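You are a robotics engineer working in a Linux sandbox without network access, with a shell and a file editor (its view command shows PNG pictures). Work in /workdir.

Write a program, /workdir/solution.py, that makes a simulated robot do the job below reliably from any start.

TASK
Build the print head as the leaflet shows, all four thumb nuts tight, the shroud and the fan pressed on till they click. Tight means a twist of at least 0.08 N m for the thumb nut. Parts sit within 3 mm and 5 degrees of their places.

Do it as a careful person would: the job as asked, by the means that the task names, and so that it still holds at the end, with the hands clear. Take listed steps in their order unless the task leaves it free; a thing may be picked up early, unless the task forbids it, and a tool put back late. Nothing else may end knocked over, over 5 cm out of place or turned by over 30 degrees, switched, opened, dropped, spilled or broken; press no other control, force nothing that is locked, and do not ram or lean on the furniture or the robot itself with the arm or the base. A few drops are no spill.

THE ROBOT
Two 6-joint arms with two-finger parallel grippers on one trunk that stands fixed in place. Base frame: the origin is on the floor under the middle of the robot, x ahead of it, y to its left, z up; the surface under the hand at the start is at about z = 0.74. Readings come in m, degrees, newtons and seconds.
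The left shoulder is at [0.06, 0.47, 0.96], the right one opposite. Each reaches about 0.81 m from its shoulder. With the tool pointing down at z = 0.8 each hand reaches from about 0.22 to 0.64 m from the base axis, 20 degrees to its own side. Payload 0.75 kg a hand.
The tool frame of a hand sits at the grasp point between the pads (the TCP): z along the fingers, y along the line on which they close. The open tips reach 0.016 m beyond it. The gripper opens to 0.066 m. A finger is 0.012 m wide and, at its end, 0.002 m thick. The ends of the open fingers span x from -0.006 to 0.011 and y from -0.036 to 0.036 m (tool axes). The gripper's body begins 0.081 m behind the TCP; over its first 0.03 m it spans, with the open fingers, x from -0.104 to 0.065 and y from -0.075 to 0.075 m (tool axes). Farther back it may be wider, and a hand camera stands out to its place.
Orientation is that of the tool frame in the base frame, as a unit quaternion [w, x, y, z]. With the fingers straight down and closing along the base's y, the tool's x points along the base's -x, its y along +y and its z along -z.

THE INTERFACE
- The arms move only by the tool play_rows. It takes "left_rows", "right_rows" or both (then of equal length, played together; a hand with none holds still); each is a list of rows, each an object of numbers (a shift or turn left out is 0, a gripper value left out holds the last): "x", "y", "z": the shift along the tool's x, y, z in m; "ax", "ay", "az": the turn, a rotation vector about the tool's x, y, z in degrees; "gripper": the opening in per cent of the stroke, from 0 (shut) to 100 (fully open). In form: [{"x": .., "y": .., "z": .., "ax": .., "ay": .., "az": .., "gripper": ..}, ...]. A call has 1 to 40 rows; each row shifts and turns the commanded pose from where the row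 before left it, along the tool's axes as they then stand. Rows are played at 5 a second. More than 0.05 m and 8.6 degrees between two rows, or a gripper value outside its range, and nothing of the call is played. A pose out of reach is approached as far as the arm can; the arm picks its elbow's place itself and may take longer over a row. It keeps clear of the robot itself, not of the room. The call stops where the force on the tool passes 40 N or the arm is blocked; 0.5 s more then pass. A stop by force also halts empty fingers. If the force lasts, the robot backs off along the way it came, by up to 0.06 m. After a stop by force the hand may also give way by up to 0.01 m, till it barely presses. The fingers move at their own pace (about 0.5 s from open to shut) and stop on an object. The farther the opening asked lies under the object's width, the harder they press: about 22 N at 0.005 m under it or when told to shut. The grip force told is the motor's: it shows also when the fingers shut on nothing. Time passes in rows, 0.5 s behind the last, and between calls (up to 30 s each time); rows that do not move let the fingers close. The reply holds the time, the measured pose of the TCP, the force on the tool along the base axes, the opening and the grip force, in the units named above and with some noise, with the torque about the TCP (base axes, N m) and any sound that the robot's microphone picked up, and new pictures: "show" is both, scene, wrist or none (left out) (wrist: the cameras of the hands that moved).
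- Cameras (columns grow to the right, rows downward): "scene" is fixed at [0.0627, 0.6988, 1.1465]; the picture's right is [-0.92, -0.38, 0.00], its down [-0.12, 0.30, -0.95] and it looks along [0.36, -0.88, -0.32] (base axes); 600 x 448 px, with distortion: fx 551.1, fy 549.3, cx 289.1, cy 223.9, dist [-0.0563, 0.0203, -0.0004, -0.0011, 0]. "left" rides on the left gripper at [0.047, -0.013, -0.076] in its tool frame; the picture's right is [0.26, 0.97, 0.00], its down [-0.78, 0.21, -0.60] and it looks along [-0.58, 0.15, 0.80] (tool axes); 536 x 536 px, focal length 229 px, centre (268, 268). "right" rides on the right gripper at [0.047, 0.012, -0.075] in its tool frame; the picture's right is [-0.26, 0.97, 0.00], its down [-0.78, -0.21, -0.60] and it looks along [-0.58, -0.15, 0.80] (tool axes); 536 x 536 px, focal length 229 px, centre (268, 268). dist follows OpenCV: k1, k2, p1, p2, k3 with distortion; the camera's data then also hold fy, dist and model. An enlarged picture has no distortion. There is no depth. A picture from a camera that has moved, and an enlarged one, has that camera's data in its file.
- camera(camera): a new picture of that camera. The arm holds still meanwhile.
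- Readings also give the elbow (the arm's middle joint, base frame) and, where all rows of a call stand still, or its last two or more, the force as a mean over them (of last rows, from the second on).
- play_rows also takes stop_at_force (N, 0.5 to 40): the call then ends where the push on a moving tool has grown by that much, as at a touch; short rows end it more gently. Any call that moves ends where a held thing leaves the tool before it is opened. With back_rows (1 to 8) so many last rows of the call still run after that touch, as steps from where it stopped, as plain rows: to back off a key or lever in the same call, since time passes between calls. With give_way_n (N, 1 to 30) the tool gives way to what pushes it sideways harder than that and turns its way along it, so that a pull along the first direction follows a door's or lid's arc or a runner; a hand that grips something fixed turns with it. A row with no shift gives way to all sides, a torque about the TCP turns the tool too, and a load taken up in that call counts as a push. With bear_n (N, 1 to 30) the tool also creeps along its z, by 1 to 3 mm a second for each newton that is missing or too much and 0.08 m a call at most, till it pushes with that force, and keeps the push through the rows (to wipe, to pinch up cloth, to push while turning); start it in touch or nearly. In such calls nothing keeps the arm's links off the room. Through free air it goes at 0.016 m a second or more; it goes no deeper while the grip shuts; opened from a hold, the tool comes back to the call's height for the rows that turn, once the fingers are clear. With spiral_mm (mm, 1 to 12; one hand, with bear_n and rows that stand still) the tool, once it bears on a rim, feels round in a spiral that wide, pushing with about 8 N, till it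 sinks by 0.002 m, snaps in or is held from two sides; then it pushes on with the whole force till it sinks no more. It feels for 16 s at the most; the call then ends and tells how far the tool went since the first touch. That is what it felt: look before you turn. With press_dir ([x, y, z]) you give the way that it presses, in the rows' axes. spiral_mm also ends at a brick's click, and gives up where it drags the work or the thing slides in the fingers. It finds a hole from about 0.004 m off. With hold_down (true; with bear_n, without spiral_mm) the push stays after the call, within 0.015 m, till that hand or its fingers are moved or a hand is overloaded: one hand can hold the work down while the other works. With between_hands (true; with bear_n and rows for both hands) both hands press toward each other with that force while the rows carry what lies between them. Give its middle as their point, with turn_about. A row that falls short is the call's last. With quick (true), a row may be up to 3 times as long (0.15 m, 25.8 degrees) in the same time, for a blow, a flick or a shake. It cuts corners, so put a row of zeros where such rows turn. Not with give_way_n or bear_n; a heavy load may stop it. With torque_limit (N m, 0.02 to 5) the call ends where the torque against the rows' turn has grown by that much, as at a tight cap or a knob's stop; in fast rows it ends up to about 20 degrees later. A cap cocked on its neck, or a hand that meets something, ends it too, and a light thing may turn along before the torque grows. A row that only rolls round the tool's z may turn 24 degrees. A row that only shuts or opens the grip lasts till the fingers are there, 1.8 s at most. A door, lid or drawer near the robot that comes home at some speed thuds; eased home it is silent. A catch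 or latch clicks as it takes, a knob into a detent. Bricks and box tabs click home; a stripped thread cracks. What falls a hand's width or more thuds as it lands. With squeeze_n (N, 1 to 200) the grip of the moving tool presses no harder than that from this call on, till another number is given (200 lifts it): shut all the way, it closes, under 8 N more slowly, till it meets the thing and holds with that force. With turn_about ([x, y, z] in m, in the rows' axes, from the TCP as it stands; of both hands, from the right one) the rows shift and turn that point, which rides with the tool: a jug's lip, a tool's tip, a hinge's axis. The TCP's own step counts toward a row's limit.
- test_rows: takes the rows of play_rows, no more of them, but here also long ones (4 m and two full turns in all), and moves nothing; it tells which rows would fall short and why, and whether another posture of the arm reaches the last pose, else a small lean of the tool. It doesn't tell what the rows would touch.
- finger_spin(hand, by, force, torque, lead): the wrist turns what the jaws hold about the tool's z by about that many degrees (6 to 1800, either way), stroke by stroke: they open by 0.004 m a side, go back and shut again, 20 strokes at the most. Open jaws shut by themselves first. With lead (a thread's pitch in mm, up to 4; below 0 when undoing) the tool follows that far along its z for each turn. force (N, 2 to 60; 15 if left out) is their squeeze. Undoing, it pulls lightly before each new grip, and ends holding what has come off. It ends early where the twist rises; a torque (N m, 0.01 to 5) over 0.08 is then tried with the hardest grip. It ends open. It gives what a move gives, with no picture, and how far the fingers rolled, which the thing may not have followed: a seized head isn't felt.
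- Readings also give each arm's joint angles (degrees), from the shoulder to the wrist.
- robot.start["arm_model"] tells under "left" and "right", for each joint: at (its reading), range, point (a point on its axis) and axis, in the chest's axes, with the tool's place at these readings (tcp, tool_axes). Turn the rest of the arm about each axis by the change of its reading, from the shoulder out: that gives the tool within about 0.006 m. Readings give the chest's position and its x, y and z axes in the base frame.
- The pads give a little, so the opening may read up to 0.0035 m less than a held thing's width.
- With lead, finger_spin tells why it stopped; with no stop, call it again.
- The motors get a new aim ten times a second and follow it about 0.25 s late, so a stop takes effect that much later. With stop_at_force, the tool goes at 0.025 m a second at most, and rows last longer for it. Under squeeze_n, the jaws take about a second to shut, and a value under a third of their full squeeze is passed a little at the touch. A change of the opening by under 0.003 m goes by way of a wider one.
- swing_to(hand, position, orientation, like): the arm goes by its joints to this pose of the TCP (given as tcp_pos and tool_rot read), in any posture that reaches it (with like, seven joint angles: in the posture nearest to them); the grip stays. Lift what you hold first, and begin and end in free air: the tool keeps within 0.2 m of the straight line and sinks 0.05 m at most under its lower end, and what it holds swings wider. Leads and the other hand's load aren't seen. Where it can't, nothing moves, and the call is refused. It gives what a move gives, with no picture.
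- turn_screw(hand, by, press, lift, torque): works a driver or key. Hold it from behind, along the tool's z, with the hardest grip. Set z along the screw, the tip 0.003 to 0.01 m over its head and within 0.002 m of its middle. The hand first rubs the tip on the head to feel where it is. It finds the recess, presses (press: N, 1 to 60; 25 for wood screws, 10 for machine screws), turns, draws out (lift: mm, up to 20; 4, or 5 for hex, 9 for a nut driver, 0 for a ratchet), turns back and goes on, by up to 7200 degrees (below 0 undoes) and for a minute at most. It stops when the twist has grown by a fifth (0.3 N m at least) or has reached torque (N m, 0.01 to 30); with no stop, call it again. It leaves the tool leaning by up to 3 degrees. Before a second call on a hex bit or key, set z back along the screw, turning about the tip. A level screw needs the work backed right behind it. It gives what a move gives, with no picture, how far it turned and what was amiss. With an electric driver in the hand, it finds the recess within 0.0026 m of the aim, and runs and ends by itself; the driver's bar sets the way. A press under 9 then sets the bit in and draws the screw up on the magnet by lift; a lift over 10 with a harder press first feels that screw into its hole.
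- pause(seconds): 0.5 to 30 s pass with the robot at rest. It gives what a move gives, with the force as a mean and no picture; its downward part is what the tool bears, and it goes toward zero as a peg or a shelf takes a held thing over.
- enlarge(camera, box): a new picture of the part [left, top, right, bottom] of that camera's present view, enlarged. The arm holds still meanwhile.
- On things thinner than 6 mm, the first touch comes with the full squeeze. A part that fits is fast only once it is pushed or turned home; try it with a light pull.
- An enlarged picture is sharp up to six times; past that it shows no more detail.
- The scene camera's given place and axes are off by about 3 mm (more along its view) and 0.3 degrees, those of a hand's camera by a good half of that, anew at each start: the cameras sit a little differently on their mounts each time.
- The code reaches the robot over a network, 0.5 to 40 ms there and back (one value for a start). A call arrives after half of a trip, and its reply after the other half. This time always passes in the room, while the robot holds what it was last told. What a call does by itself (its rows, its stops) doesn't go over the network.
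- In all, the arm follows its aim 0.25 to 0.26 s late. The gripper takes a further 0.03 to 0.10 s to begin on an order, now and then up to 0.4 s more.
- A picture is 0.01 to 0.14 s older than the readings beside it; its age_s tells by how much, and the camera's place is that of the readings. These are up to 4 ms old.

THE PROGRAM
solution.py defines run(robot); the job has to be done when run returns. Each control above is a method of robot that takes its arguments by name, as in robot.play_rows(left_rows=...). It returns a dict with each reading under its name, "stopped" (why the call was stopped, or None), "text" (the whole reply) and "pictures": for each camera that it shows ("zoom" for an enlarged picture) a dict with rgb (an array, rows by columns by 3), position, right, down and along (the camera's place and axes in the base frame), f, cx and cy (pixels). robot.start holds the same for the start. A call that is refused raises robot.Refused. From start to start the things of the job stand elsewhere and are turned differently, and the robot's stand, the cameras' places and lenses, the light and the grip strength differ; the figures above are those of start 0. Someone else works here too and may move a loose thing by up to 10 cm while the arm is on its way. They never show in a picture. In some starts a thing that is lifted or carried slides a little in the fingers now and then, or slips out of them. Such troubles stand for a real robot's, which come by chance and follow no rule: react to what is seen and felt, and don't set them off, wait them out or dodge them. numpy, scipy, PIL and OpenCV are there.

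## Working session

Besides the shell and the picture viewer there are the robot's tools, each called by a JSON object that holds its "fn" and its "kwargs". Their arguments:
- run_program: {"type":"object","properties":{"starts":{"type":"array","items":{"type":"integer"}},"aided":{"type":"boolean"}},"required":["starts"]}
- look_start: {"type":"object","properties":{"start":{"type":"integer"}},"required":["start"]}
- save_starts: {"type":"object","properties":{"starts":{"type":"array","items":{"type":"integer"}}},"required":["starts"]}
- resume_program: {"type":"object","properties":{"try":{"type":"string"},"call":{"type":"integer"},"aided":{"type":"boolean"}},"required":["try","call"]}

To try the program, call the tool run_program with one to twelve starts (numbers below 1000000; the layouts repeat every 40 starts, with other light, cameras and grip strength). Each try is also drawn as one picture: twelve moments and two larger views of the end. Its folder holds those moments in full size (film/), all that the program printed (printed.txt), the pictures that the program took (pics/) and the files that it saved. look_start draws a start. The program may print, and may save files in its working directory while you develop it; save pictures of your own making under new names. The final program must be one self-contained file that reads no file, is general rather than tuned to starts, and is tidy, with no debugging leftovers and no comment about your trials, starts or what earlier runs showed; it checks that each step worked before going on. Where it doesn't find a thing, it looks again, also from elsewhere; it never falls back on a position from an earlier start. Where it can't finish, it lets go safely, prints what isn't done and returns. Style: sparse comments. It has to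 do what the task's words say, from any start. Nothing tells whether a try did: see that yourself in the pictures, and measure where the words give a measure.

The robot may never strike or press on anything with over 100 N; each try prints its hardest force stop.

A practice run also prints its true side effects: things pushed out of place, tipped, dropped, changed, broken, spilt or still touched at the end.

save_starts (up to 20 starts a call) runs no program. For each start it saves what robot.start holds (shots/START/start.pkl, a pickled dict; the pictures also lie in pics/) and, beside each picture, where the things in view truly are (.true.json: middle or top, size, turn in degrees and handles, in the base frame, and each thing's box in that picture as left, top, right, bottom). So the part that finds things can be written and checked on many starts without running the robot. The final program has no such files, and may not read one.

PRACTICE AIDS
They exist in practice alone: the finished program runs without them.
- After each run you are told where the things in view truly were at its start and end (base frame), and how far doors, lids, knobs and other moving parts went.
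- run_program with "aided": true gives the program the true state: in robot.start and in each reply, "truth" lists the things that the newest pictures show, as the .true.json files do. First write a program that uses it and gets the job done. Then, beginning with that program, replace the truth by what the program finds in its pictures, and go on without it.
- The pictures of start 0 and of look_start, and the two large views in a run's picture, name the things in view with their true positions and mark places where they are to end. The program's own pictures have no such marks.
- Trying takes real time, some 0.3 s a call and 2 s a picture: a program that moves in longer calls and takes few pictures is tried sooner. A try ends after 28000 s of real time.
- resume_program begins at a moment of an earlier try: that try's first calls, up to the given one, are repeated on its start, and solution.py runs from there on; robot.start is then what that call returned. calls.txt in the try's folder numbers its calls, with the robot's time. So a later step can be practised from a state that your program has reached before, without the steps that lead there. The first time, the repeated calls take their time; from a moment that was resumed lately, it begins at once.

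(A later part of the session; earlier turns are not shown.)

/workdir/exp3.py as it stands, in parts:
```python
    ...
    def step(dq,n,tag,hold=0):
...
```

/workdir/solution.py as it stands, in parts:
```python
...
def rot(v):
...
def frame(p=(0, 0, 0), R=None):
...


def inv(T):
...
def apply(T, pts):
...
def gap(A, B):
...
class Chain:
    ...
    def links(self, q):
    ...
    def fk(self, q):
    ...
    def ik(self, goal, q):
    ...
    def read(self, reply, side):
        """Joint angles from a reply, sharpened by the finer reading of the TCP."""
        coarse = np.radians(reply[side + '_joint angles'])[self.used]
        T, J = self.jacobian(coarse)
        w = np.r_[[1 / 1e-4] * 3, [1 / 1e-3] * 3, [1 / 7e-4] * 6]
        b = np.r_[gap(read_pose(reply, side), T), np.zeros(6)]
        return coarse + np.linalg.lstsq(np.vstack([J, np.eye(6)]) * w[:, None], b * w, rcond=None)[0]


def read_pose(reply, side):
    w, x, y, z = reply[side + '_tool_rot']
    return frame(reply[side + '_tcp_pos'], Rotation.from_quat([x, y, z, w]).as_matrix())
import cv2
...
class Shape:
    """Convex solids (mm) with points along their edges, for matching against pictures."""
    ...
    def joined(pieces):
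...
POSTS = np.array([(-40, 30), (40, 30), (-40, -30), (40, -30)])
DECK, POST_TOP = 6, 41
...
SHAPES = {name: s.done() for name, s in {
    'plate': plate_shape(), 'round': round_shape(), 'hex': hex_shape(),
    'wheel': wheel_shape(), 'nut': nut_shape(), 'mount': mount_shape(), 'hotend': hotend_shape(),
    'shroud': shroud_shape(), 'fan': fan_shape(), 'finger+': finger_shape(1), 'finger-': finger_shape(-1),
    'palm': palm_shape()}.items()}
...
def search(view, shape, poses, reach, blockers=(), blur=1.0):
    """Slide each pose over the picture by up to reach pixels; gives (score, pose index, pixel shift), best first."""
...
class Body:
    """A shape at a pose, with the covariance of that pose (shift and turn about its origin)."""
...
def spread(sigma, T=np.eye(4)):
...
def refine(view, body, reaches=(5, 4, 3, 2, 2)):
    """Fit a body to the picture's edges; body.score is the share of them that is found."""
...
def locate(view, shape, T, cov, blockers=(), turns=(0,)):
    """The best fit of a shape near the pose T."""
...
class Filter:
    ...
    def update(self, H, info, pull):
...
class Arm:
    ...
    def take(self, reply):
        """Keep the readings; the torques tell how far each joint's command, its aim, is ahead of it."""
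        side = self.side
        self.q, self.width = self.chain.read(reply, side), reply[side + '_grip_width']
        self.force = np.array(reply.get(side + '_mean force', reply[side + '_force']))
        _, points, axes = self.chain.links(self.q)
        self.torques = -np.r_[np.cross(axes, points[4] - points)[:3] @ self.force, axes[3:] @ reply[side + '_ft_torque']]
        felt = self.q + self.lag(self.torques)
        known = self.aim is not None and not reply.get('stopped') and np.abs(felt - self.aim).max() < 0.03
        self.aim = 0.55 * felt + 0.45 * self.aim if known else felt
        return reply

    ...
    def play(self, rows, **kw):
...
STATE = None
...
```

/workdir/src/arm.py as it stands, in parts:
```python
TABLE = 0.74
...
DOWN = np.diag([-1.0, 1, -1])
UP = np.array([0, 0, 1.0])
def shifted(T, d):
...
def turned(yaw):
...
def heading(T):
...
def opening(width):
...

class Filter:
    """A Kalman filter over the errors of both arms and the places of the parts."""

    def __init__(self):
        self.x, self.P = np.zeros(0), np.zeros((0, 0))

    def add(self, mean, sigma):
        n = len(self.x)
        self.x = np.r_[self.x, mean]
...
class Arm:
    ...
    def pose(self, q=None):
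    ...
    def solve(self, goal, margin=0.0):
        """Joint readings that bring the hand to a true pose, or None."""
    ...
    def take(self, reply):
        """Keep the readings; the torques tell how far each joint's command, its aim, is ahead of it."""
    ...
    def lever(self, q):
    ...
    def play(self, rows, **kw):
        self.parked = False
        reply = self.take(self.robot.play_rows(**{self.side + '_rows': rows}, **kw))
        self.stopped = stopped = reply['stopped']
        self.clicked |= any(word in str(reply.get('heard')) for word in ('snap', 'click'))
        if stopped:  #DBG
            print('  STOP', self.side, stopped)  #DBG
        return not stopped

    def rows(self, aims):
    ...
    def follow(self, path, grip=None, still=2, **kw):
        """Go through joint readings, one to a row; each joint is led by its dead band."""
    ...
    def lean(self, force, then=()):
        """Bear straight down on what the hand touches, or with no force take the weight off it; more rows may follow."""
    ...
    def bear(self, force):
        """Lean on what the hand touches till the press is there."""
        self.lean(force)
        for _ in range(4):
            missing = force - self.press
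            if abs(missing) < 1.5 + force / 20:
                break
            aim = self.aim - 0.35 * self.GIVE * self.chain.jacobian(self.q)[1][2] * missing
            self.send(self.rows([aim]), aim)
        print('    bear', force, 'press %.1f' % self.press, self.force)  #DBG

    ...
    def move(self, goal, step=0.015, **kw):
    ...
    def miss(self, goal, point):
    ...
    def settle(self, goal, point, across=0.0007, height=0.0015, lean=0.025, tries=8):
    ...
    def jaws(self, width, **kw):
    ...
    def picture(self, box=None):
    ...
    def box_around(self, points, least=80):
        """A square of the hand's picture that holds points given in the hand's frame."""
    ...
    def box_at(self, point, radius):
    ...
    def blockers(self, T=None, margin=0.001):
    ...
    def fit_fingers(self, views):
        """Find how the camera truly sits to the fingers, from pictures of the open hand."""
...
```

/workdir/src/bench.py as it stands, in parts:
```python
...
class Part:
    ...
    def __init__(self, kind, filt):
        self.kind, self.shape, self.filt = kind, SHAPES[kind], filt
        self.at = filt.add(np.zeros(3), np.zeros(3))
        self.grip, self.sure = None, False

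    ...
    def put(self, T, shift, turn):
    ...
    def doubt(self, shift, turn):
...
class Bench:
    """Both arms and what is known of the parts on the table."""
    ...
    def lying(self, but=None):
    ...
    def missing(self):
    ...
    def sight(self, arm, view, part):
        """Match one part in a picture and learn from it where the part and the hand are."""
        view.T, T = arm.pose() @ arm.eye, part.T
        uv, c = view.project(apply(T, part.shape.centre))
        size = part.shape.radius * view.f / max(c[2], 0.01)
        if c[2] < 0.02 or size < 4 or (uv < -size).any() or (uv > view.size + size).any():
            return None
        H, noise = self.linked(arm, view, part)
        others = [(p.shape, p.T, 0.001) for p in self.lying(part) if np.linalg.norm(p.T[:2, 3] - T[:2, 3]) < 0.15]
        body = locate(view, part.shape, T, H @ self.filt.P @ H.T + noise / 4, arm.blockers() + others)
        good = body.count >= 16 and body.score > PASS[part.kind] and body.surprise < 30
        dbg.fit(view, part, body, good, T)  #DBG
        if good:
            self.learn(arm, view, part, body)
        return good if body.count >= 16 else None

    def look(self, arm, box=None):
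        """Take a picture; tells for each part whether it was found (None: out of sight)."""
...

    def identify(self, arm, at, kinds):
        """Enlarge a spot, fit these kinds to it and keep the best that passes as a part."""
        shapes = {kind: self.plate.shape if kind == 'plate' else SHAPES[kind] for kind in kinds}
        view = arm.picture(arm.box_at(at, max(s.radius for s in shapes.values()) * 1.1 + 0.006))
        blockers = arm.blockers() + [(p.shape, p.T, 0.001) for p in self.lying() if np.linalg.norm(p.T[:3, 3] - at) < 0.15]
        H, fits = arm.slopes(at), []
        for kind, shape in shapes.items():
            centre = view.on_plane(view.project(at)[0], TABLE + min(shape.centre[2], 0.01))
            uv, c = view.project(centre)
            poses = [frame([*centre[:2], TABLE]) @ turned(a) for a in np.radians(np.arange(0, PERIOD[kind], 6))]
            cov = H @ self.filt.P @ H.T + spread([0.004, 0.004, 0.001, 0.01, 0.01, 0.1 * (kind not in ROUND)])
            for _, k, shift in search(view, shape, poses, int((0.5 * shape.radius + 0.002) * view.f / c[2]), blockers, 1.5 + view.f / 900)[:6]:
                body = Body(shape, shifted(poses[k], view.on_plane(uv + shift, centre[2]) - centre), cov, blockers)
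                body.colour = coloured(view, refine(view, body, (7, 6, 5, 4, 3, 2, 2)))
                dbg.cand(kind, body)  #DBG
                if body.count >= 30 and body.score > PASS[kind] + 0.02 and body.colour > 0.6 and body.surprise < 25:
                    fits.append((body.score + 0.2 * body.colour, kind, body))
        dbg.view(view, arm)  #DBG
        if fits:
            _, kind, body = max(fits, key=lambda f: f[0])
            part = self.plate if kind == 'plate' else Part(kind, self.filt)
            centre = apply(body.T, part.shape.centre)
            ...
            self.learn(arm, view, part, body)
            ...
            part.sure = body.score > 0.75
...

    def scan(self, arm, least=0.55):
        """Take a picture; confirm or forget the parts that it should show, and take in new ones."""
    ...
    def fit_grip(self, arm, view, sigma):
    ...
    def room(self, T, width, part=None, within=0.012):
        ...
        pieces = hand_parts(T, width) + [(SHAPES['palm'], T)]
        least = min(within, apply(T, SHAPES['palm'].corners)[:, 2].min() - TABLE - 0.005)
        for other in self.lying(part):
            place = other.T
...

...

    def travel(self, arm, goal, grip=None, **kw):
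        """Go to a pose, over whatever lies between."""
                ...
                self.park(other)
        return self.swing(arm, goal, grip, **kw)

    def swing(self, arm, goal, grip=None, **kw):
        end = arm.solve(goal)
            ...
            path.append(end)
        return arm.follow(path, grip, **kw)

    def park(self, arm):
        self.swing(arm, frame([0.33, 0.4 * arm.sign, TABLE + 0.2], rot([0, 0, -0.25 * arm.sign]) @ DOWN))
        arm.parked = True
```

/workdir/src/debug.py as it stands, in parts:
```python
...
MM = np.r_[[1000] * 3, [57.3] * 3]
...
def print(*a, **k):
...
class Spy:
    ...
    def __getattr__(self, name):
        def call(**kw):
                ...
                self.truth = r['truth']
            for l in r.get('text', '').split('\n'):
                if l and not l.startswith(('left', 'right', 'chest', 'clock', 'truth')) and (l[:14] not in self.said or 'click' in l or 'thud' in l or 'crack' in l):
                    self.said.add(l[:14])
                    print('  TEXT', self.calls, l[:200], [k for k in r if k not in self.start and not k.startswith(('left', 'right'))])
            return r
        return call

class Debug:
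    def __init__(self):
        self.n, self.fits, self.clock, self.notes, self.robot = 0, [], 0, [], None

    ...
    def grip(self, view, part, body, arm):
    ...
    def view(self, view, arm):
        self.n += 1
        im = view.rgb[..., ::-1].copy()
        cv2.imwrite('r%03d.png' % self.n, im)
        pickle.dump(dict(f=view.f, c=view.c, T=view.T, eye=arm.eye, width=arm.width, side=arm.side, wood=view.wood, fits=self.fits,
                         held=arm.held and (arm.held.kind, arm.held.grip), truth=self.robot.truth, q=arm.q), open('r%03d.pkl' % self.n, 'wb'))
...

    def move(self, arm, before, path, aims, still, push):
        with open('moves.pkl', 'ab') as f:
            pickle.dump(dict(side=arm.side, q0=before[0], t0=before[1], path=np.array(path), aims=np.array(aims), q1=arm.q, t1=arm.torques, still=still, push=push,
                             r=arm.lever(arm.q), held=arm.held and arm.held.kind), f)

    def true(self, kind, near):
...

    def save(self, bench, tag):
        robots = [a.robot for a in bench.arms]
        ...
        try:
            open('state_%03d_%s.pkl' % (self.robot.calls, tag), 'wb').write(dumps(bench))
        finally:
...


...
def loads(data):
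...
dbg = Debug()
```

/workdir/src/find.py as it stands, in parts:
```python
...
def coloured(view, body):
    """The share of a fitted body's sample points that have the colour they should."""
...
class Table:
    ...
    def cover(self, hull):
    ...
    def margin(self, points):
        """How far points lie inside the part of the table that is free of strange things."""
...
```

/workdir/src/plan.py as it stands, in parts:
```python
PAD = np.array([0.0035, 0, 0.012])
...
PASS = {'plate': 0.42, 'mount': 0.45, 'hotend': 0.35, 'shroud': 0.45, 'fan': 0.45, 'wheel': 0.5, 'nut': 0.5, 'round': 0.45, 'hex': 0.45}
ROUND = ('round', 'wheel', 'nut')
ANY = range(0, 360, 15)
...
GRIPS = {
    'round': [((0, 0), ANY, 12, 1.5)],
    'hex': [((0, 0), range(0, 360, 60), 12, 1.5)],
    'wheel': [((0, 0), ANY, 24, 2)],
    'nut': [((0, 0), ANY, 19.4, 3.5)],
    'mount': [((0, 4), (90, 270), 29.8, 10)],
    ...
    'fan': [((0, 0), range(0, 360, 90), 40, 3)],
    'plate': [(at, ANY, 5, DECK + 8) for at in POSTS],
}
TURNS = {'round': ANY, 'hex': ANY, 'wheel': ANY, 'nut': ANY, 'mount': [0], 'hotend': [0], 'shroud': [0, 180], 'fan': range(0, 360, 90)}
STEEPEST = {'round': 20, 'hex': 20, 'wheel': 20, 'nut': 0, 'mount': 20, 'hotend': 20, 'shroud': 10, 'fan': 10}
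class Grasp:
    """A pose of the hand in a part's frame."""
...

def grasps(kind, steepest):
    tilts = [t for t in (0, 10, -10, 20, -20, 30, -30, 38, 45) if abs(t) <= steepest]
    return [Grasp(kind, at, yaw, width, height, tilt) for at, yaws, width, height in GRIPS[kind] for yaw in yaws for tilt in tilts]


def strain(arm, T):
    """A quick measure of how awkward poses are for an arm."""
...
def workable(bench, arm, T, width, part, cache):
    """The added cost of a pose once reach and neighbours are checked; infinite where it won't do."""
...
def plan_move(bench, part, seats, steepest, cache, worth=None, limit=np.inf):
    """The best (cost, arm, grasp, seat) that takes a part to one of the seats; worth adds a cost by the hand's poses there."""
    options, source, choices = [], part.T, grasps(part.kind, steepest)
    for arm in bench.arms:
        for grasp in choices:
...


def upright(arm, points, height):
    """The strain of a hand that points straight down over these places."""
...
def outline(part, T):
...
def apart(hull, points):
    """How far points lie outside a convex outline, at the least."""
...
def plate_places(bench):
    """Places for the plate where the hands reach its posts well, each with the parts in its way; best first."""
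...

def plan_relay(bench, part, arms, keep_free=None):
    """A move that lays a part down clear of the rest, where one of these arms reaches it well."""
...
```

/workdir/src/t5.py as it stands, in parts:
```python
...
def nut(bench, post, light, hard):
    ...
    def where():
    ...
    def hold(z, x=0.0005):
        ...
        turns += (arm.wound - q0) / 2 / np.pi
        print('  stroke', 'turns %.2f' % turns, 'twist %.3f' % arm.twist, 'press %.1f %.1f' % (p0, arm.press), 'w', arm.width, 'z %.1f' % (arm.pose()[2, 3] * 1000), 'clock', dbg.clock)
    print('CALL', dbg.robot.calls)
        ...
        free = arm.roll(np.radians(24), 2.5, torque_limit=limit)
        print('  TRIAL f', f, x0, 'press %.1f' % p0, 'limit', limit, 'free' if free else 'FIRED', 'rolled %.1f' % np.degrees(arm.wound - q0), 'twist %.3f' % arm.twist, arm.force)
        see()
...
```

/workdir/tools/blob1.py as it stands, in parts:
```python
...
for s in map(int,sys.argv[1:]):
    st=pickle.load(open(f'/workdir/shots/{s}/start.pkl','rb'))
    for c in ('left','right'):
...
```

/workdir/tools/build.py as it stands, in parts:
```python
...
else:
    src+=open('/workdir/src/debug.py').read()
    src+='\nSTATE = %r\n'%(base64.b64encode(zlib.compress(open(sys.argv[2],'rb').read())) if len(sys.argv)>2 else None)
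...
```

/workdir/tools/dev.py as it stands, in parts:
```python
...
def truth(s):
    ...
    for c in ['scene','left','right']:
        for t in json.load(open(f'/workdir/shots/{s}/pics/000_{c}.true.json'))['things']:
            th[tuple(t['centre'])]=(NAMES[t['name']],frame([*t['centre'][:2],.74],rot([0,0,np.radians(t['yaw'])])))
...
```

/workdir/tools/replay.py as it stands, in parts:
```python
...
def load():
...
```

```bash
cd /workdir; grep fingers /tmp/rp/log.txt | cut -c1-60 | tr '\n' '|'; cp -r src view/src_before_job; python3 - <<'EOF'
def sub(path, pairs):
    s=open(path).read()
    for a,b in pairs:
        assert s.count(a)==1,(path,a,s.count(a))
        s=s.replace(a,b)
    open(path,'w').write(s)
sub('/workdir/src/arm.py',[
('''class Filter:''','''class Setback(Exception):
    """Something went otherwise than planned; a fresh look may put it right."""


class Filter:'''),
('''        self.stopped = stopped = reply['stopped']
''','''        stopped = reply['stopped']
'''),
('''        return not stopped
''','''        if self.held and self.width < self.held.width / 2:
            kind, self.held = self.held.kind, None
            raise Setback('the %s slipped out' % kind)
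        return not stopped
'''),
])
s=open('/workdir/src/bench.py').read()
sub('/workdir/src/bench.py',[
("self.grip, self.sure = None, False","self.grip, self.width, self.sure = None, 0.0, False"),
("""        body = locate(view, part.shape, T, H @ self.filt.P @ H.T + noise / 4, arm.blockers() + others)
""","""        cov = H @ self.filt.P @ H.T + noise / 4
        n = int(np.sqrt(cov[5, 5]) / 0.04) * (part.kind not in ROUND)
        body = locate(view, part.shape, T, cov, arm.blockers() + others, np.arange(-n, n + 1) * 0.1)
"""),
('''    def identify(self''','''    def check(self, arm, part):
        """Look that a part is still where it was, or forget it."""
        if self.look(arm)[1][part]:
            return
        part.doubt(0.003, 0.05)
        if not self.look(arm, arm.box_at(apply(part.T, part.shape.centre), part.shape.radius + 0.015))[1][part]:
            self.parts.remove(part)
            raise Setback('the %s is not where it was' % part.kind)

    def identify(self'''),
('''        least = min(within, apply(T, SHAPES['palm'].corners)[:, 2].min() - TABLE - 0.005)
''','''        palm = apply(T, SHAPES['palm'].corners)
        height = palm[:, 2] - TABLE
        # Tall things stand at the back of the table, leaning away.
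        least = min(within, height.min() - 0.005, (self.table.margin(palm) + 0.5 * height + (palm[:, 0] < 0.6)).min())
'''),
('''        return self.swing(arm, goal, grip, **kw)
''','''        if not self.swing(arm, goal, grip):
            raise Setback('the %s arm did not get through' % arm.side)
'''),
("def travel(self, arm, goal, grip=None, **kw)","def travel(self, arm, goal, grip=None)"),
("def swing(self, arm, goal, grip=None, **kw)","def swing(self, arm, goal, grip=None)"),
("arm.follow(path, grip, **kw)","arm.follow(path, grip)"),
("rot([0, 0, -0.25 * arm.sign]) @ DOWN))\n","rot([0, 0, -0.25 * arm.sign]) @ DOWN))\n"),
])
s=open('/workdir/src/plan.py').read()
old=s[s.index('def plan_relay('):]
sub('/workdir/src/plan.py',[
(old,'''def free_places(bench, part, arms, keep_free=None):
    """Poses on the table, clear of the rest, where one of these arms reaches a part well, and the cost of each."""
    points = np.array([(x, y, TABLE) for x in np.arange(0.2, 0.6, 0.0125) for y in np.arange(-0.36, 0.361, 0.0125)])
    span = np.linalg.norm(part.shape.corners[:, :2], axis=1).max()
    hulls = [outline(p, p.T) for p in bench.lying(part)] + ([] if keep_free is None else [keep_free])
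    free = np.min([apart(hull, points[:, :2]) for hull in hulls] + [bench.table.margin(points) + 0.006], axis=0) - span
    costs = np.min([upright(arm, points, 0.06) for arm in arms], axis=0) * 3 + 2 * np.linalg.norm(points - part.T[:3, 3], axis=1)
    costs = np.where(free > 0.016, costs + 0.03 / np.clip(free, 0.01, 0.04), np.inf)
    turns = np.array([turned(heading(part.T) + a) for a in np.radians(range(0, 360, 20))])
    keep = np.flatnonzero(costs < np.inf)
    return np.array([frame(points[i]) @ turns for i in keep]).reshape(-1, 4, 4), np.repeat(costs[keep], len(turns))


def plan_relay(bench, part, arms, keep_free=None):
    seats, costs = free_places(bench, part, arms, keep_free)
    return plan_move(bench, part, seats, 45, {}, lambda _: costs)
'''),
("""    'plate': [(at, ANY, 5, DECK + 8) for at in POSTS],""","""    'plate': [(at, ANY, 5, DECK + 8) for at in POSTS],"""),
('''def grasps(kind, steepest):
    tilts = [t for t in (0, 10, -10, 20, -20, 30, -30, 38, 45) if abs(t) <= steepest]
    return [Grasp(kind, at, yaw, width, height, tilt) for at, yaws, width, height in GRIPS[kind] for yaw in yaws for tilt in tilts]
''','''def grasps(kind, steepest, higher=0):
    tilts = [t for t in (0, 10, -10, 20, -20, 30, -30, 38, 45) if abs(t) <= steepest]
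    return [Grasp(kind, at, yaw, width, height + higher, tilt) for at, yaws, width, height in GRIPS[kind] for yaw in yaws for tilt in tilts]
'''),
('''    options, source, choices = [], part.T, grasps(part.kind, steepest)
''','''    stack = max(T[2, 3] for _, T in bench.pieces) * 1000 - DECK + 3 if part is bench.plate and bench.pieces[1:] else 0
    options, source, choices = [], part.T, grasps(part.kind, steepest, min(stack, 22))
'''),
])
EOF
cat > src/handle.py <<'EOF'


SWAY = np.array([0.0015, 0.0003, 0.001, 0.01, 0.04, 0.02])
TIP = np.array([0, 0, 0.016])
# For pressing on each kind: the height of its top and the gap between the fingertips (mm).
TOPS = {'round': (9, 7), 'hex': (9, 7), 'wheel': (10, 12), 'mount': (8, 8), 'hotend': (22, 8), 'shroud': (26, 34), 'fan': (10, 10)}


def pick(bench, arm, part, grasp):
    def goal(height=0.0):
        return shifted(part.T @ grasp.T, UP * height)

    print('== pick', part.kind, part.T[:2, 3] * 1000, arm.side, 'tilt', grasp.tilt, 'clock %.0f' % dbg.clock)  #DBG
    bench.travel(arm, goal(0.045), grasp.opening)
    part.doubt(0.001, 0.13 if part.kind == 'hex' else 0.02)
    bench.check(arm, part)
    arm.settle(goal(0.016), PAD, across=0.002, height=0.005, tries=3)
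    bench.check(arm, part)
    arm.move(goal())
    arm.settle(goal(), PAD, across=0.0013, height=0.0015, lean=0.035, tries=4)
    arm.jaws(0)
    dbg.true(part.kind, part.T[:3, 3])  #DBG
    print('    closed', arm.width, arm.miss(goal(), PAD) * MM)  #DBG
    if not max(grasp.width - 0.0045, 0.001) < arm.width < grasp.width + 0.002:
        arm.jaws(grasp.opening)
        part.doubt(0.003, 0.1)
        raise Setback('the fingers missed the %s' % part.kind)
    part.grip = inv(arm.pose()) @ part.T
    part.grip = frame([0, -apply(part.grip, apply(grasp.T, PAD))[1], 0]) @ part.grip
    arm.held, part.width = part, arm.width
    arm.move(shifted(arm.pose(), UP * 0.014), still=0)


def inspect(bench, arm):
    """A close look at the part in the hand and at the plate behind it."""
    part = arm.held
    view = arm.picture(arm.box_around(apply(part.grip, part.shape.corners), 110))
    good = bench.fit_grip(arm, view, SWAY) or bench.fit_grip(arm, view, 4 * SWAY)
    if part is not bench.plate and bench.plate in bench.parts:
        bench.sight(arm, view, bench.plate)
    dbg.view(view, arm)  #DBG
    return good


def release(arm):
    part, T = arm.held, arm.pose() @ arm.held.grip
    part.grip, arm.held = None, None
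    part.put(T, 0.0015, 0.03)
    arm.jaws(arm.width + 0.009)
    arm.move(shifted(arm.pose(), UP * 0.04))


def set_down(bench, arm, seat):
    part = arm.held

    def goal(height=0.0):
        return shifted(seat, UP * height) @ inv(part.grip)

    bench.travel(arm, goal(0.015))
    bench.look(arm)
    inspect(bench, arm)
    arm.move(goal(-0.0015))
    print('    down', seat[:2, 3] * 1000, arm.miss(goal(), PAD) * MM, 'press %.1f' % arm.press)  #DBG
    release(arm)
    bench.check(arm, part)
    dbg.true(part.kind, part.T[:3, 3])  #DBG


def relay(bench, part, plan):
    _, arm, grasp, seat = plan
    pick(bench, arm, part, grasp)
    set_down(bench, arm, seat)


def put_away(bench, arm):
    part = arm.held
    seats, costs = free_places(bench, part, [arm])
    poses = seats @ inv(part.grip)
    for i in np.argsort(costs + strain(arm, poses))[:300]:
        if workable(bench, arm, poses[i], part.width + 0.009, part, {}) < np.inf:
            return set_down(bench, arm, seats[i])
    set_down(bench, arm, part.T)


def fetch(bench, kind, seat):
    """Take up a part of this kind so that it can go to its seat; gives the arm and the seat as it will be turned."""
    plate = bench.plate
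    for _ in range(4):
        seats = np.array([plate.T @ seat @ turned(np.radians(a)) for a in TURNS[kind]])
        inward = (plate.T[:2, 3] - seats[0, :2, 3]) / 0.05
        loose, cache, best = [p for p in bench.lying() if p.kind == kind], {}, None
        for part in loose:
            plan = plan_move(bench, part, seats, STEEPEST[kind], cache, lambda T: -0.5 * T[:, :2, 0] @ inward, best[0][0] if best else 9)
            best = (plan, part) if plan else best
        if best:
            (_, arm, grasp, place), part = best
            seat = inv(plate.T) @ place
            pick(bench, arm, part, grasp)
            return arm, seat
        arm = min(bench.arms, key=lambda a: upright(a, seats[:1, :3, 3], 0.09)[0])
        plans = [(plan, part) for part in loose for plan in [plan_relay(bench, part, [arm])] if plan]
        if not plans:
            break
        plan, part = min(plans, key=lambda o: o[0][0])
        relay(bench, part, plan)
    raise Setback('there is no %s within reach' % kind)


class Fitting:
    """A part on its way to a seat on the plate, which it first meets lead above that."""

    def __init__(self, bench, arm, seat, lead):
        self.bench, self.arm, self.part, self.seat, self.lead = bench, arm, arm.held, seat, lead

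    @property
    def place(self):
        return self.bench.plate.T @ self.seat

    def goal(self, height=0.0):
        return shifted(self.place, UP * height) @ inv(self.part.grip)

    def off(self):
        """How far the held part is beside its seat and above it."""
        e = gap(self.arm.pose() @ self.part.grip, self.place)
        print('    off', e * MM, 'press %.1f' % self.arm.press, self.arm.force)  #DBG
        return np.hypot(*e[:2]), e[2]

    def line_up(self):
        bench, arm = self.bench, self.arm
        bench.check(arm, bench.plate)
        if not inspect(bench, arm):
            arm.move(shifted(self.goal(self.lead + 0.02), np.random.uniform(-0.01, 0.01, 3) * [1, 1, 0]))
            return False
        arm.settle(self.goal(self.lead + 0.0035), self.part.grip[:3, 3], across=0.0012, height=0.002)
        bench.check(arm, bench.plate)
        return arm.settle(self.goal(self.lead + 0.003), self.part.grip[:3, 3], across=0.0006, height=0.0022)

    def review(self):
        self.bench.plate.doubt(0.001, 0.015)
        self.bench.look(self.arm)
        inspect(self.bench, self.arm)
        return self.off()

    def insert(self):
        arm, lead = self.arm, self.lead
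        self.bench.travel(arm, self.goal(lead + 0.014))
        for _ in range(8):
            if not self.line_up():
                continue
            first = max(lead - 0.007, -0.002)
            arm.move(self.goal(first), 0.003)
            if self.off()[1] < max(lead - 0.0035, 0.0015):
                if first > 0:
                    arm.move(self.goal(-0.001), 0.007)
                beside, above = self.review()
                if beside < 0.0025 and above < max(lead - 0.006, 0.0025):
                    return release(arm)
            arm.move(self.goal(lead + 0.008))
            self.bench.plate.doubt(0.001, 0.015)
        raise Setback('the %s would not go on' % self.part.kind)

    def hand_at(self, height, ahead):
        """The upright hand, turned as it is, with its fingertips over the part."""
        x = self.arm.pose()[:3, 0]
        return frame(apply(self.place, [0, 0, height]), rot([0, 0, np.arctan2(-x[1], -x[0])]) @ DOWN) @ frame([-ahead, 0, 0] - TIP)

    def press(self, forces):
        """Push on the part with the fingertips, ever harder till it clicks."""
        arm, (top, width) = self.arm, np.array(TOPS[self.part.kind]) / 1000
        arm.move(self.hand_at(top + self.lead + 0.004, 0.0035), grip=width)
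        arm.settle(self.hand_at(top + 0.005, 0.0035), TIP, across=0.0012, height=0.003)
        arm.move(self.hand_at(top - 0.002, 0.0035), 0.003)
        for force in forces:
            arm.bear(force)
            if arm.clicked:
                break
        arm.lean(0)
        arm.move(shifted(arm.pose(), UP * 0.03))
        self.bench.plate.doubt(0.002, 0.03)

    def rests(self):
        """How far above its seat the part is seen to rest; None if it isn't seen there."""
        bench, arm, plate, shape = self.bench, self.arm, self.bench.plate, self.part.shape
        bench.check(arm, plate)
        view = arm.picture(arm.box_at(apply(self.place, shape.centre), shape.radius + 0.012))
        bench.sight(arm, view, plate)
        view.T = arm.pose() @ arm.eye
        cov = spread([0.0005, 0.0005, 0.003, 0.02, 0.02, 0.02])
        body = locate(view, shape, self.place, cov, arm.blockers() + [(s, plate.T @ T, -0.0005) for s, T in bench.pieces])
        print('    rests %.2f/%d c%.2f' % (body.score, body.count, coloured(view, body)), gap(body.T, self.place) * MM)  #DBG
        dbg.view(view, arm)  #DBG
        dbg.true(self.part.kind, self.place[:3, 3])  #DBG
        dbg.true('plate', plate.T[:3, 3])  #DBG
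        return (body.T - self.place)[2, 3] if body.score > PASS[self.part.kind] - 0.1 else None

    def show(self, height=0.0):
        """From now on the plate is looked for with this part on it."""
        bench = self.bench
        bench.parts = [p for p in bench.parts if p is not self.part]
        bench.plate.shape = Shape.joined(bench.pieces + [(self.part.shape, shifted(self.seat, UP * height))])

    def done(self):
        self.show()
        self.bench.pieces.append((self.part.shape, self.seat))
        self.bench.loose[self.part.kind] -= 1


class Nut(Fitting):
    """A thumb nut is spun down by its rim; the last turns are made by bearing on its top, which also pins the loose plate."""

    END, PITCH, TRAVEL = np.radians(168), 0.0008, 0.005
    TIGHT = 0.11

    def comes_along(self):
        """Whether the plate follows a light pull on the nut."""
        arm, plate, scores = self.arm, self.bench.plate, []
        for lift in (0, 0.007):
            if lift:
                arm.move(shifted(arm.pose(), UP * lift))
            scores.append(refine(arm.picture(), Body(plate.shape, plate.T, spread([0.0012] * 3 + [0.005] * 3), arm.blockers())).score)
        print('    pull', scores)  #DBG
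        return scores[1] < 0.75 * scores[0]

    def start(self):
        """Set the nut on its post and give it a first turn."""
        arm, lead = self.arm, self.lead
        q = arm.solve(self.goal(lead + 0.014))
        if q is not None:
            self.seat = self.seat @ turned(q[5] * arm.chain.clockwise + np.radians(160))
        self.bench.travel(arm, self.goal(lead + 0.014))
        for _ in range(10):
            if not self.line_up():
                continue
            arm.move(self.goal(lead - 0.005), 0.003)
            arm.lean(4)
            begun, (beside, above) = arm.wound, self.review()
            if beside < 0.0016:
                arm.roll(self.END - arm.wound)
                beside, above = self.review()
            self.turns, rest = (arm.wound - begun) / 2 / np.pi, arm.pose()
            if beside < 0.0014 and above < 0.0047:
                return
            if self.comes_along():
                arm.move(rest)
                arm.lean(4)
                return
            arm.roll(begun - arm.wound)
        raise Setback('the nut would not start')

    @property
    def up(self):
        return max(self.TRAVEL - self.PITCH * self.turns, 0)

    def follow_plate(self):
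        """Find the plate again, which may have turned about this post."""
        bench, arm, plate = self.bench, self.arm, self.bench.plate
        self.show(self.up)
        view, pivot = arm.picture(), frame(self.place[:3, 3])
        for angles in (np.arange(-12, 5, 2), np.arange(0, 360, 3)):
            poses = [pivot @ turned(a) @ inv(pivot) @ plate.T for a in np.radians(angles)]
            before, found = plate.T, search(view, plate.shape, poses, 5, arm.blockers())
            plate.put(poses[found[0][1]] if found else before, 0.002, 0.03)
            seen = bench.sight(arm, view, plate)
            dbg.view(view, arm)  #DBG
            if seen:
                dbg.nut(self, before)  #DBG
                return abs(gap(plate.T, before)[5])
            plate.put(before, 0.002, 0.03)
        return 0.0

    def spin(self):
        arm = self.arm
        arm.held = None
        arm.lean(0, [opening(0.026)])
        while self.turns < 4.4:
            arm.roll(-self.END - arm.wound)
            if self.follow_plate() > 0.3:
                return
            arm.settle(self.hand_at(self.up + 0.005, 0.0005), TIP, across=0.0013, height=0.002, tries=4)
            arm.jaws(0)
            if arm.width < 0.015:
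                self.bench.plate.shape = Shape.joined(self.bench.pieces)
                arm.jaws(0.026)
                raise Setback('the nut is not on its post')
            begun = arm.wound
            arm.lean(4)
            arm.roll(self.END - arm.wound)
            self.turns += (arm.wound - begun) / 2 / np.pi
            arm.lean(0, [opening(0.026)])

    def onto_top(self, wound, ahead):
        arm = self.arm
        arm.move(self.hand_at(self.up + 0.015, ahead), still=0)
        arm.roll(wound - arm.wound, after=[opening(0.012)])
        self.follow_plate()
        arm.settle(self.hand_at(self.up + 0.0125, ahead), TIP, across=0.0007, height=0.002, lean=0.012)
        arm.move(self.hand_at(self.up + 0.008, ahead), 0.003)

    def rub(self, turn):
        """A light stroke on top: the fingertips slip once the nut is seated."""
        self.onto_top(-self.END, 0)
        self.arm.lean(9)
        self.arm.roll(np.radians(turn))
        self.turns += turn / 360
        self.arm.lean(0)

    def wrench(self, force):
        """Bear hard on the nut and turn; tells whether the twist rose to that of a tight nut."""
        arm, inward, x = self.arm, (self.bench.plate.T - self.place)[:2, 3], self.arm.pose()[:2, 0]
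        wound = arm.wound + np.arctan2(x[1], x[0]) - np.arctan2(inward[1], inward[0]) - 0.2
        self.onto_top(np.clip((wound + np.pi) % (2 * np.pi) - np.pi, -self.END, self.END - 0.7), 0.003)
        arm.bear(force)
        begun = arm.wound  #DBG
        tight = not arm.roll(np.radians(36), 2.5, torque_limit=self.TIGHT)
        print('    WRENCH', tight, 'rolled %.1f' % np.degrees(arm.wound - begun), 'twist %.3f' % arm.twist, 'press %.1f' % arm.press)  #DBG
        arm.lean(0)
        return tight

    def tighten(self):
        self.rub(300)
        self.rub(220)
        for attempt in range(10):
            if self.wrench(24 + min(attempt, 4)):
                self.arm.move(shifted(self.arm.pose(), UP * 0.025))
                self.follow_plate()
                return True
            if attempt % 2:
                self.rub(300)
        self.arm.move(shifted(self.arm.pose(), UP * 0.025))
        return False
EOF
cat > src/job.py <<'EOF'


# Hand poses for the first look round: place, height, heading and tilt.
SURVEY = [(0.29, 0.17, 0.24, -0.2, 0), (0.42, 0.24, 0.22, -0.05, 0), (0.5, 0.2, 0.2, -0.15, 0.25),
          (0.4, 0.05, 0.15, -1.7, 0), (0.42, 0.27, 0.17, 2.0, 0)]
# The leaflet's steps: kind, seat above the deck and how far above it the part first meets the work (mm).
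STEPS = ([(kind, (*at, 0), POST_TOP - DECK) for kind, at in zip(('round', 'round', 'hex', 'hex'), POSTS)]
         + [('wheel', (*at, 9.3), 26) for at in POSTS] + [('mount', (0, 0, 19.3), 16)] + [('nut', (*at, 27.5), 7.5) for at in POSTS]
         + [('hotend', (0, 3, 27.3), 12), ('shroud', (0, 0, 27.3), 10), ('fan', (0, 0, 53.3), 5)])


class Unfinished(Exception):
    pass


def survey(bench):
    """Find the parts and the free table, and learn from the pictures how each arm errs."""
    fingers = np.array([(x, k * y, z) for k in (-1, 1) for x, y, z in ((0, 0.04, 0.016), (0.02, 0.05, -0.02))])
    for arm in bench.arms:
        views, closeups = [], [arm.picture(arm.box_around(fingers))]
        for x, y, z, yaw, tilt in SURVEY:
            bench.travel(arm, frame([x, y * arm.sign, TABLE + z], rot([0, 0, yaw * arm.sign]) @ rot([0, -tilt, 0]) @ DOWN))
            if not views:
                arm.fit_fingers(closeups + [arm.picture(arm.box_around(fingers))])
            views.append((bench.scan(arm), arm.q))
        for view, q in views:
            view.T = arm.pose(q) @ arm.eye
            bench.table.see(view, arm.blockers(arm.pose(q), 0.002))
    gather(bench, bench.plate.T[:2, 3])
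    if bench.plate not in bench.parts:
        raise Unfinished('the plate was not found')
    for part in bench.lying():
        bench.table.cover(outline(part, part.T))


def look_out(bench, point, distance, roll):
    """Bring a hand's camera over a place on the table; gives that arm, or None."""
    for tilt in (0, 0.25, 0.5, 0.75):
        for arm in sorted(bench.arms, key=lambda a: (a.parked, -a.sign * point[1])):
            out = point - arm.shoulder[:2]
            R = rot([0, 0, np.arctan2(out[1], out[0])]) @ rot([0, -tilt, 0]) @ rot([0, 0, roll]) @ DOWN
            goal = frame([*point, TABLE] - R[:, 2] * distance, R)
            if arm.solve(goal, 0.01) is not None:
                bench.travel(arm, goal)
                return arm


def gather(bench, near):
    """Look from ever more places, and ever less choosily, till every loose part is known."""
    doubted = []
    for least, distance, roll in ((0.5, 0.2, 0), (0.42, 0.17, 0.9), (0.35, 0.15, -0.9)):
        places = [near] + sorted((np.array([x, y]) for x in (0.28, 0.43, 0.58) for y in (-0.33, -0.11, 0.11, 0.33)),
                                 key=lambda p: np.linalg.norm(p - near))
        while places and bench.missing():
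            print('  gather', bench.missing())  #DBG
            unsure = [p for p in bench.lying() if not p.sure and doubted.count(p) < 2]
            doubted += unsure[:1]
            arm = look_out(bench, unsure[0].T[:2, 3], 0.12, roll) if unsure else look_out(bench, places.pop(0), distance, roll)
            if arm:
                bench.scan(arm, least)


def recover(bench):
    """Lift the hands, find whatever is missing and lay down what they still hold."""
    bench.parts = [p for p in bench.parts if p.grip is None or any(arm.held is p for arm in bench.arms)]
    if all(arm.held is not bench.plate for arm in bench.arms):
        bench.plate.grip = None
    arm = min(bench.arms, key=lambda a: a.pose()[2, 3])
    near = arm.pose()[:2, 3]
    arm.move(shifted(arm.pose(), UP * 0.04))
    arm = look_out(bench, near, 0.15, 0)
    if arm:
        bench.scan(arm, 0.5)
    gather(bench, near)
    if bench.plate not in bench.parts:
        raise Unfinished('the plate was not found again')
    for arm in bench.arms:
        if arm.held:
            put_away(bench, arm)


def site_plate(bench):
    """Bring the plate to where the hands can work on it, moving parts out of its way."""
    plate = bench.plate
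    for _ in range(6):
        for _, T, blocking in plate_places(bench)[:20]:
            if np.allclose(T, plate.T):
                return
            plan = plan_move(bench, plate, T[None], 45, {}) if not blocking else plan_relay(bench, blocking[0], bench.arms, outline(plate, T))
            if plan:
                print('== site', T[:2, 3], [p.kind for p in blocking])  #DBG
                relay(bench, (blocking + [plate])[0], plan)
                break
        else:
            return


def build(bench, kind, seat, lead):
    posts = apply(bench.plate.T, np.c_[POSTS, np.zeros(4)] / 1000)
    if np.min([upright(arm, posts, 0.09) for arm in bench.arms], axis=0).max() > 3:
        site_plate(bench)
    arm, seat = fetch(bench, kind, frame((np.array(seat) + [0, 0, DECK]) / 1000))
    if kind == 'nut':
        work = Nut(bench, arm, seat, lead / 1000)
        work.start()
        work.spin()
        if not work.tighten():
            raise Unfinished('a thumb nut would not get tight')
        return work.done()
    work, arm.clicked = Fitting(bench, arm, seat, lead / 1000), False
    work.insert()
    work.show()
    if kind in ('shroud', 'fan'):
        work.press((10, 18, 26, 32))
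        print('    CLICKED', arm.clicked)  #DBG
    above = work.rests()
    if above is not None and above > 0.0025:
        work.press((6,))
        work.rests()
    work.done()


def persist(bench, action, *args):
    for attempt in range(10):
        try:
            if attempt:
                recover(bench)
            return action(bench, *args)
        except Setback as trouble:
            print('Trying again: %s.' % trouble)
    raise Unfinished('too many setbacks')


def run(robot):
    robot = dbg.robot = Spy(robot)  #DBG
    bench, steps = Bench(robot), list(STEPS)
    if STATE:  #DBG
        bench = dbg.restore(robot)  #DBG
        steps = steps[len(bench.pieces) - 1:]  #DBG
    try:
        if not STATE:  #DBG
            survey(bench)  #DEDENT
            dbg.save(bench, 'survey')  #DBG
        if len(bench.pieces) == 1:  #DBG
            persist(bench, site_plate)  #DEDENT
        while steps:
            dbg.save(bench, steps[0][0])  #DBG
            persist(bench, build, *steps[0])
            steps.pop(0)
        print('The print head is built.')
    except (Unfinished, Setback, robot.Refused) as reason:
        print('Stopped: %s. Not fitted: %s.' % (reason, ', '.join(step[0] for step in steps)))
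    for arm in bench.arms:
        try:
            if arm.held:
                put_away(bench, arm)
        except Setback as trouble:
            print('While laying a part down, %s.' % trouble)
        bench.park(arm)
    print('END clock %.0f calls %d real %.0f' % (dbg.clock, robot.calls, time.time() - dbg.t0))  #DBG
EOF
python3 - <<'EOF'
p='/workdir/src/debug.py'; s=open(p).read()
s=s.replace('''            for l in r.get('text', '').split('\\n'):
                if l and not l.startswith(('left', 'right', 'chest', 'clock', 'truth')) and (l[:14] not in self.said or 'click' in l or 'thud' in l or 'crack' in l):
                    self.said.add(l[:14])
                    print('  TEXT', self.calls, l[:200], [k for k in r if k not in self.start and not k.startswith(('left', 'right'))])
''','''            if r.get('heard'):
                print('  HEARD', self.calls, r['heard'])
''')
s=s.replace("self.n, self.fits, self.clock, self.notes, self.robot = 0, [], 0, [], None","self.n, self.fits, self.clock, self.notes, self.robot, self.t0 = 0, [], 0, [], None, time.time()")
s=s.replace('''    def save(self''','''    def nut(self, work, before):
        at = work.place[:3, 3]
        print('    nut turns %.2f plate turned %.1f' % (work.turns, np.degrees(gap(work.bench.plate.T, before)[5])),
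              [(t['name'][:3], t['centre'], t['yaw'], t['tilt']) for t in self.robot.truth
               if t['name'] == 'carriage plate' or t['name'] == 'thumb nut' and np.linalg.norm(np.array(t['centre'][:2]) - at[:2]) < 0.025])

    def restore(self, robot):
        bench = loads(zlib.decompress(base64.b64decode(STATE)))
        self.n = 1000
        for arm in bench.arms:
            arm.robot, arm.aim = robot, None
            arm.take(robot.start)
        return bench

    def save(self''')
s=s.replace('''        im = view.rgb[..., ::-1].copy()
        cv2.imwrite('r%03d.png' % self.n, im)
''','''        cv2.imwrite('r%03d.jpg' % self.n, view.rgb[..., ::-1], [cv2.IMWRITE_JPEG_QUALITY, 95, cv2.IMWRITE_JPEG_SAMPLING_FACTOR, cv2.IMWRITE_JPEG_SAMPLING_FACTOR_444])
''')
s=s.replace('''        with open('moves.pkl', 'ab') as f:
            pickle.dump(dict(side=arm.side, q0=before[0], t0=before[1], path=np.array(path), aims=np.array(aims), q1=arm.q, t1=arm.torques, still=still, push=push,
                             r=arm.lever(arm.q), held=arm.held and arm.held.kind), f)
''','''        pass
''')
s=s.replace("open('state_%03d_%s.pkl'","open('state_%04d_%s.pkl'")
open(p,'w').write(s)
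open('/workdir/tools/build.py','w').write('''"""build.py dev [state.pkl] | build.py final"""
import sys,re,base64,zlib,os
main=sys.argv[1]
mods=['kin','shape','models','see','arm','plan','find','bench','handle']
src=''.join(open(f'/workdir/src/{m}.py').read().rstrip('\\n')+'\\n' for m in mods)
job=open('/workdir/src/job.py').read()
if main=='final':
    src='\\n'.join(l[4:-9] if l.endswith('#DEDENT') else l for l in (src+job).split('\\n') if not l.endswith('#DBG'))
else:
    src+=open('/workdir/src/debug.py').read()
    src+='\\nSTATE = %r\\n'%(base64.b64encode(zlib.compress(open(sys.argv[2],'rb').read())) if len(sys.argv)>2 else None)
    src+=job
    if main!='dev': src+=open(f'/workdir/src/{main}.py').read()
compile(src,'solution.py','exec')
open('/workdir/solution.py','w').write(src)
print(len(src.split('\\n')),'lines')
''')
EOF
python3 tools/build.py dev; python3 -m pyflakes solution.py 2>/dev/null | head; cat tools/ov.py; python3 -c "import cv2; print(cv2.__version__, cv2.IMWRITE_JPEG_SAMPLING_FACTOR_444)"
```

```text
fingers left [0.94] [[-2.5, 1.4, 1.6]]|fingers right [0.92] [[1.7, -0.6, -0.1]]|fingers left [0.85] [[-0.7, 0.0, 2.9]]|fingers right [0.9] [[-3.3, 0.5, 1.0]]|fingers left [0.91] [[-2.4, -0.1, 0.7]]|fingers right [0.9] [[-0.1, 1.4, 3.3]]|fingers left [0.83] [[-1.8, 0.8, 1.4]]|fingers right [0.94] [[-0.1, -1.2, 0.2]]|fingers left [0.8] [[-1.9, 0.3, -0.1]]|fingers right [0.84] [[-1.0, -1.0, 1.7]]|fingers left [0.89] [[-0.8, -1.5, -1.9]]|fingers right [0.92] [[2.1, 1.7, 1.1]]|fingers left [0.96] [[-0.6, 1.2, 1.3]]|fingers right [0.93] [[1.7, -1.6, 0.8]]|fingers left [0.92] [[0.0, 1.7, 2.1]]|fingers right [0.97] [[-2.1, 2.0, 2.5]]|fingers left [0.94] [[-0.8, 0.9, 1.3]]|fingers right [0.9] [[0.2, 0.6, -0.9]]|fingers left [0.89] [[2.0, 1.4, -1.9]]|fingers right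 [0.95] [[0.9, -0.9, -0.3]]|1980 lines
"""ov.py run cols width n n n ... : overlays"""
import sys; sys.path.insert(0,'/workdir/tools')
import cv2,pickle,numpy as np,glob
from mont import mont
def ov(d,n,w,g=.7,plain=False):
    im=cv2.imread(f'{d}/r{n:03d}.png'); m=pickle.load(open(f'{d}/r{n:03d}.pkl','rb'))
    s=w/im.shape[1]; im=cv2.resize((255*(im/255.)**g).astype(np.uint8),None,fx=s,fy=s,interpolation=cv2.INTER_CUBIC)
    for uv,good in ([] if plain else m['fits']):
        for u,v in (uv+.5)*s-.5: cv2.circle(im,(int(u*16),int(v*16)),12,[(0,0,255),(0,255,0),(255,0,255)][int(good)],-1,cv2.LINE_AA,4)
    cv2.putText(im,str(n),(3,16),0,.6,(0,255,255),2)
    return im
if __name__=='__main__':
    d=glob.glob(f'/workdir/runs/{sys.argv[1]}*')[0]; w=int(sys.argv[3])
    mont([ov(d,int(n.rstrip('p')),w,plain=n.endswith('p')) for n in sys.argv[4:]],'/workdir/view/ov.png',int(sys.argv[2]),w)
4.12.0 1118481
```

```bash
cd /workdir; sed -i 's/r{n:03d}.png/r{n:03d}.jpg/' tools/ov.py; cat > tools/fake.py <<'EOF'
# kinematic stand-in to catch plain bugs and planning failures: no pictures of use
import sys,os,pickle,json,time,numpy as np,builtins
s=int(sys.argv[1]); os.makedirs(f'/tmp/fk{s}',exist_ok=True); os.chdir(f'/tmp/fk{s}')
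g={'__name__':'sol'}; exec(compile(open('/workdir/solution.py').read(),'/workdir/solution.py','exec'),g)
st=pickle.load(open(f'/workdir/shots/{s}/start.pkl','rb'))
th={}
for c in ['scene','left','right']:
    for t in json.load(open(f'/workdir/shots/{s}/pics/000_{c}.true.json'))['things']: th[tuple(t['centre'])]=t
st['truth']=list(th.values())
from scipy.spatial.transform import Rotation
W=[.018]; stats={'pick':0,'tilt':[], 'room':[]}
class R:
    start=st
    class Refused(Exception): pass
    def __init__(s):
        s.c={h:g['Chain'](st,h) for h in('left','right')}; s.q={h:s.c[h].read(st,h) for h in s.c}; s.w={h:.066 for h in s.c}; s.t=0
    def rep(s):
        r={'stopped':None,'text':'','pictures':{},'clock':s.t}
        for h in s.c:
            T,p,_=s.c[h].links(s.q[h]); x,y,z,w=Rotation.from_matrix(T[:3,:3]).as_quat()
            r.update({h+'_tcp_pos':T[:3,3],h+'_tool_rot':[w,x,y,z],h+'_elbow':p[2],h+'_joint angles':np.insert(np.degrees(s.q[h]),2,0),h+'_grip_width':s.w[h],h+'_force':[0,0,0],h+'_ft_torque':[0,0,0]})
        return r
    def play_rows(s,**kw):
        for h in s.c:
            assert len(kw.get(h+'_rows',[]))<=40
            for row in kw.get(h+'_rows',[]):
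                v=np.array([row.get(k,0) for k in('x','y','z','ax','ay','az')]); assert np.linalg.norm(v[:3])<=.05 and (np.linalg.norm(v[3:])<=8.6 or not v[:5].any() and abs(v[5])<=24),v
                s.q[h]=s.c[h].ik(s.c[h].fk(s.q[h])@g['frame'](v[:3],g['rot'](np.radians(v[3:]))),s.q[h]); s.t+=.2
                lim=s.c[h].limits
                if (s.q[h]<lim[:,0]-.02).any() or (s.q[h]>lim[:,1]+.02).any(): print('LIMIT',h,np.degrees(s.q[h]).round())
                if 'gripper' in row: s.w[h]=row['gripper']*.00066 or W[0]
        s.t+=.5
        r=s.rep(); r['stopped']='twist' if 'torque_limit' in kw else None
        return r
    def camera(s,camera): r=s.rep(); r['pictures']={camera:st['pictures'][camera]}; return r
    def enlarge(s,camera,box): r=s.rep(); r['pictures']={'zoom':st['pictures'][camera]}; return r
G=type('G',(),g)
g['Arm'].dead_band=lambda s,q:np.zeros((2,6))
g['Arm'].lean=lambda s,f,then=():s.play([{}]+list(then))
g['Arm'].bear=lambda s,f:None
g['Bench'].fit_grip=lambda *a:True
g['Bench'].sight=lambda *a:True
g['Debug'].view=lambda *a:None
g['Debug'].save=lambda *a:None
g['Fitting'].rests=lambda s:0
g['Nut'].follow_plate=lambda s:(s.show(s.up),0)[1]
g['Nut'].comes_along=lambda s:True
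def survey(b):
    for t in st['truth']:
        kind=g['NAMES'].get(t['name'])
        if kind:
            p=b.plate if kind=='plate' else g['Part'](kind,b.filt); p.sure=True
            p.put(g['frame']([*t['centre'][:2],.74],g['rot']([0,0,np.radians(t['yaw'])])),.001,.01); b.parts.append(p)
    f=f'/workdir/view/bench{s}.pkl'
    if os.path.exists(f):
        old=g['loads'](open(f,'rb').read()); b.table=old.table
        b.parts=[]
        for o in old.parts:
            p=b.plate if o.kind=='plate' else g['Part'](o.kind,b.filt); p.sure=True; p.put(o.T,.001,.01); b.parts.append(p)
        return
    for kind in b.missing():
        p=g['Part'](kind,b.filt); p.sure=True; p.put(g['frame']([.3,-.3-.04*len(b.parts)%.1,.74]),.001,.01); b.parts.append(p); print('invented',kind)
    P=np.array([p.T[:2,3] for p in b.parts]); pts=b.table.points
    b.table.votes[(pts[...,0]>P[:,0].min()-.04)&(pts[...,0]<P[:,0].max()+.04)]=1
    for p in b.parts: b.table.cover(g['outline'](p,p.T))
g['survey']=survey
pick=g['pick']
def pick2(bench,arm,part,grasp):
    W[0]=grasp.width-.001; stats['pick']+=1
    if grasp.tilt: stats['tilt'].append((part.kind,grasp.tilt))
    return pick(bench,arm,part,grasp)
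g['pick']=pick2
def rec(b): raise g['Unfinished']('setback')
g['recover']=rec
t0=time.time()
g['run'](R())
log=open('log.txt').read().split('\n')
print(s,stats['pick'],stats['tilt'],[l for l in log if l.startswith(('Try','Stop','END','== site'))])
EOF
time python3 tools/fake.py 2 2>&1 | tail
```

```text
2 21 [('plate', 20), ('round', 20), ('hex', 20), ('wheel', 10), ('wheel', 10), ('wheel', 20), ('shroud', 10), ('fan', 10)] ["== site [0.29 0.09] ['nut', 'hex']", "== site [0.29 0.09] ['hex']", '== site [0.29 0.09] []', 'END clock 734 calls 563 real 15']
real	0m16.213s
user	0m15.457s
sys	0m0.372s
```

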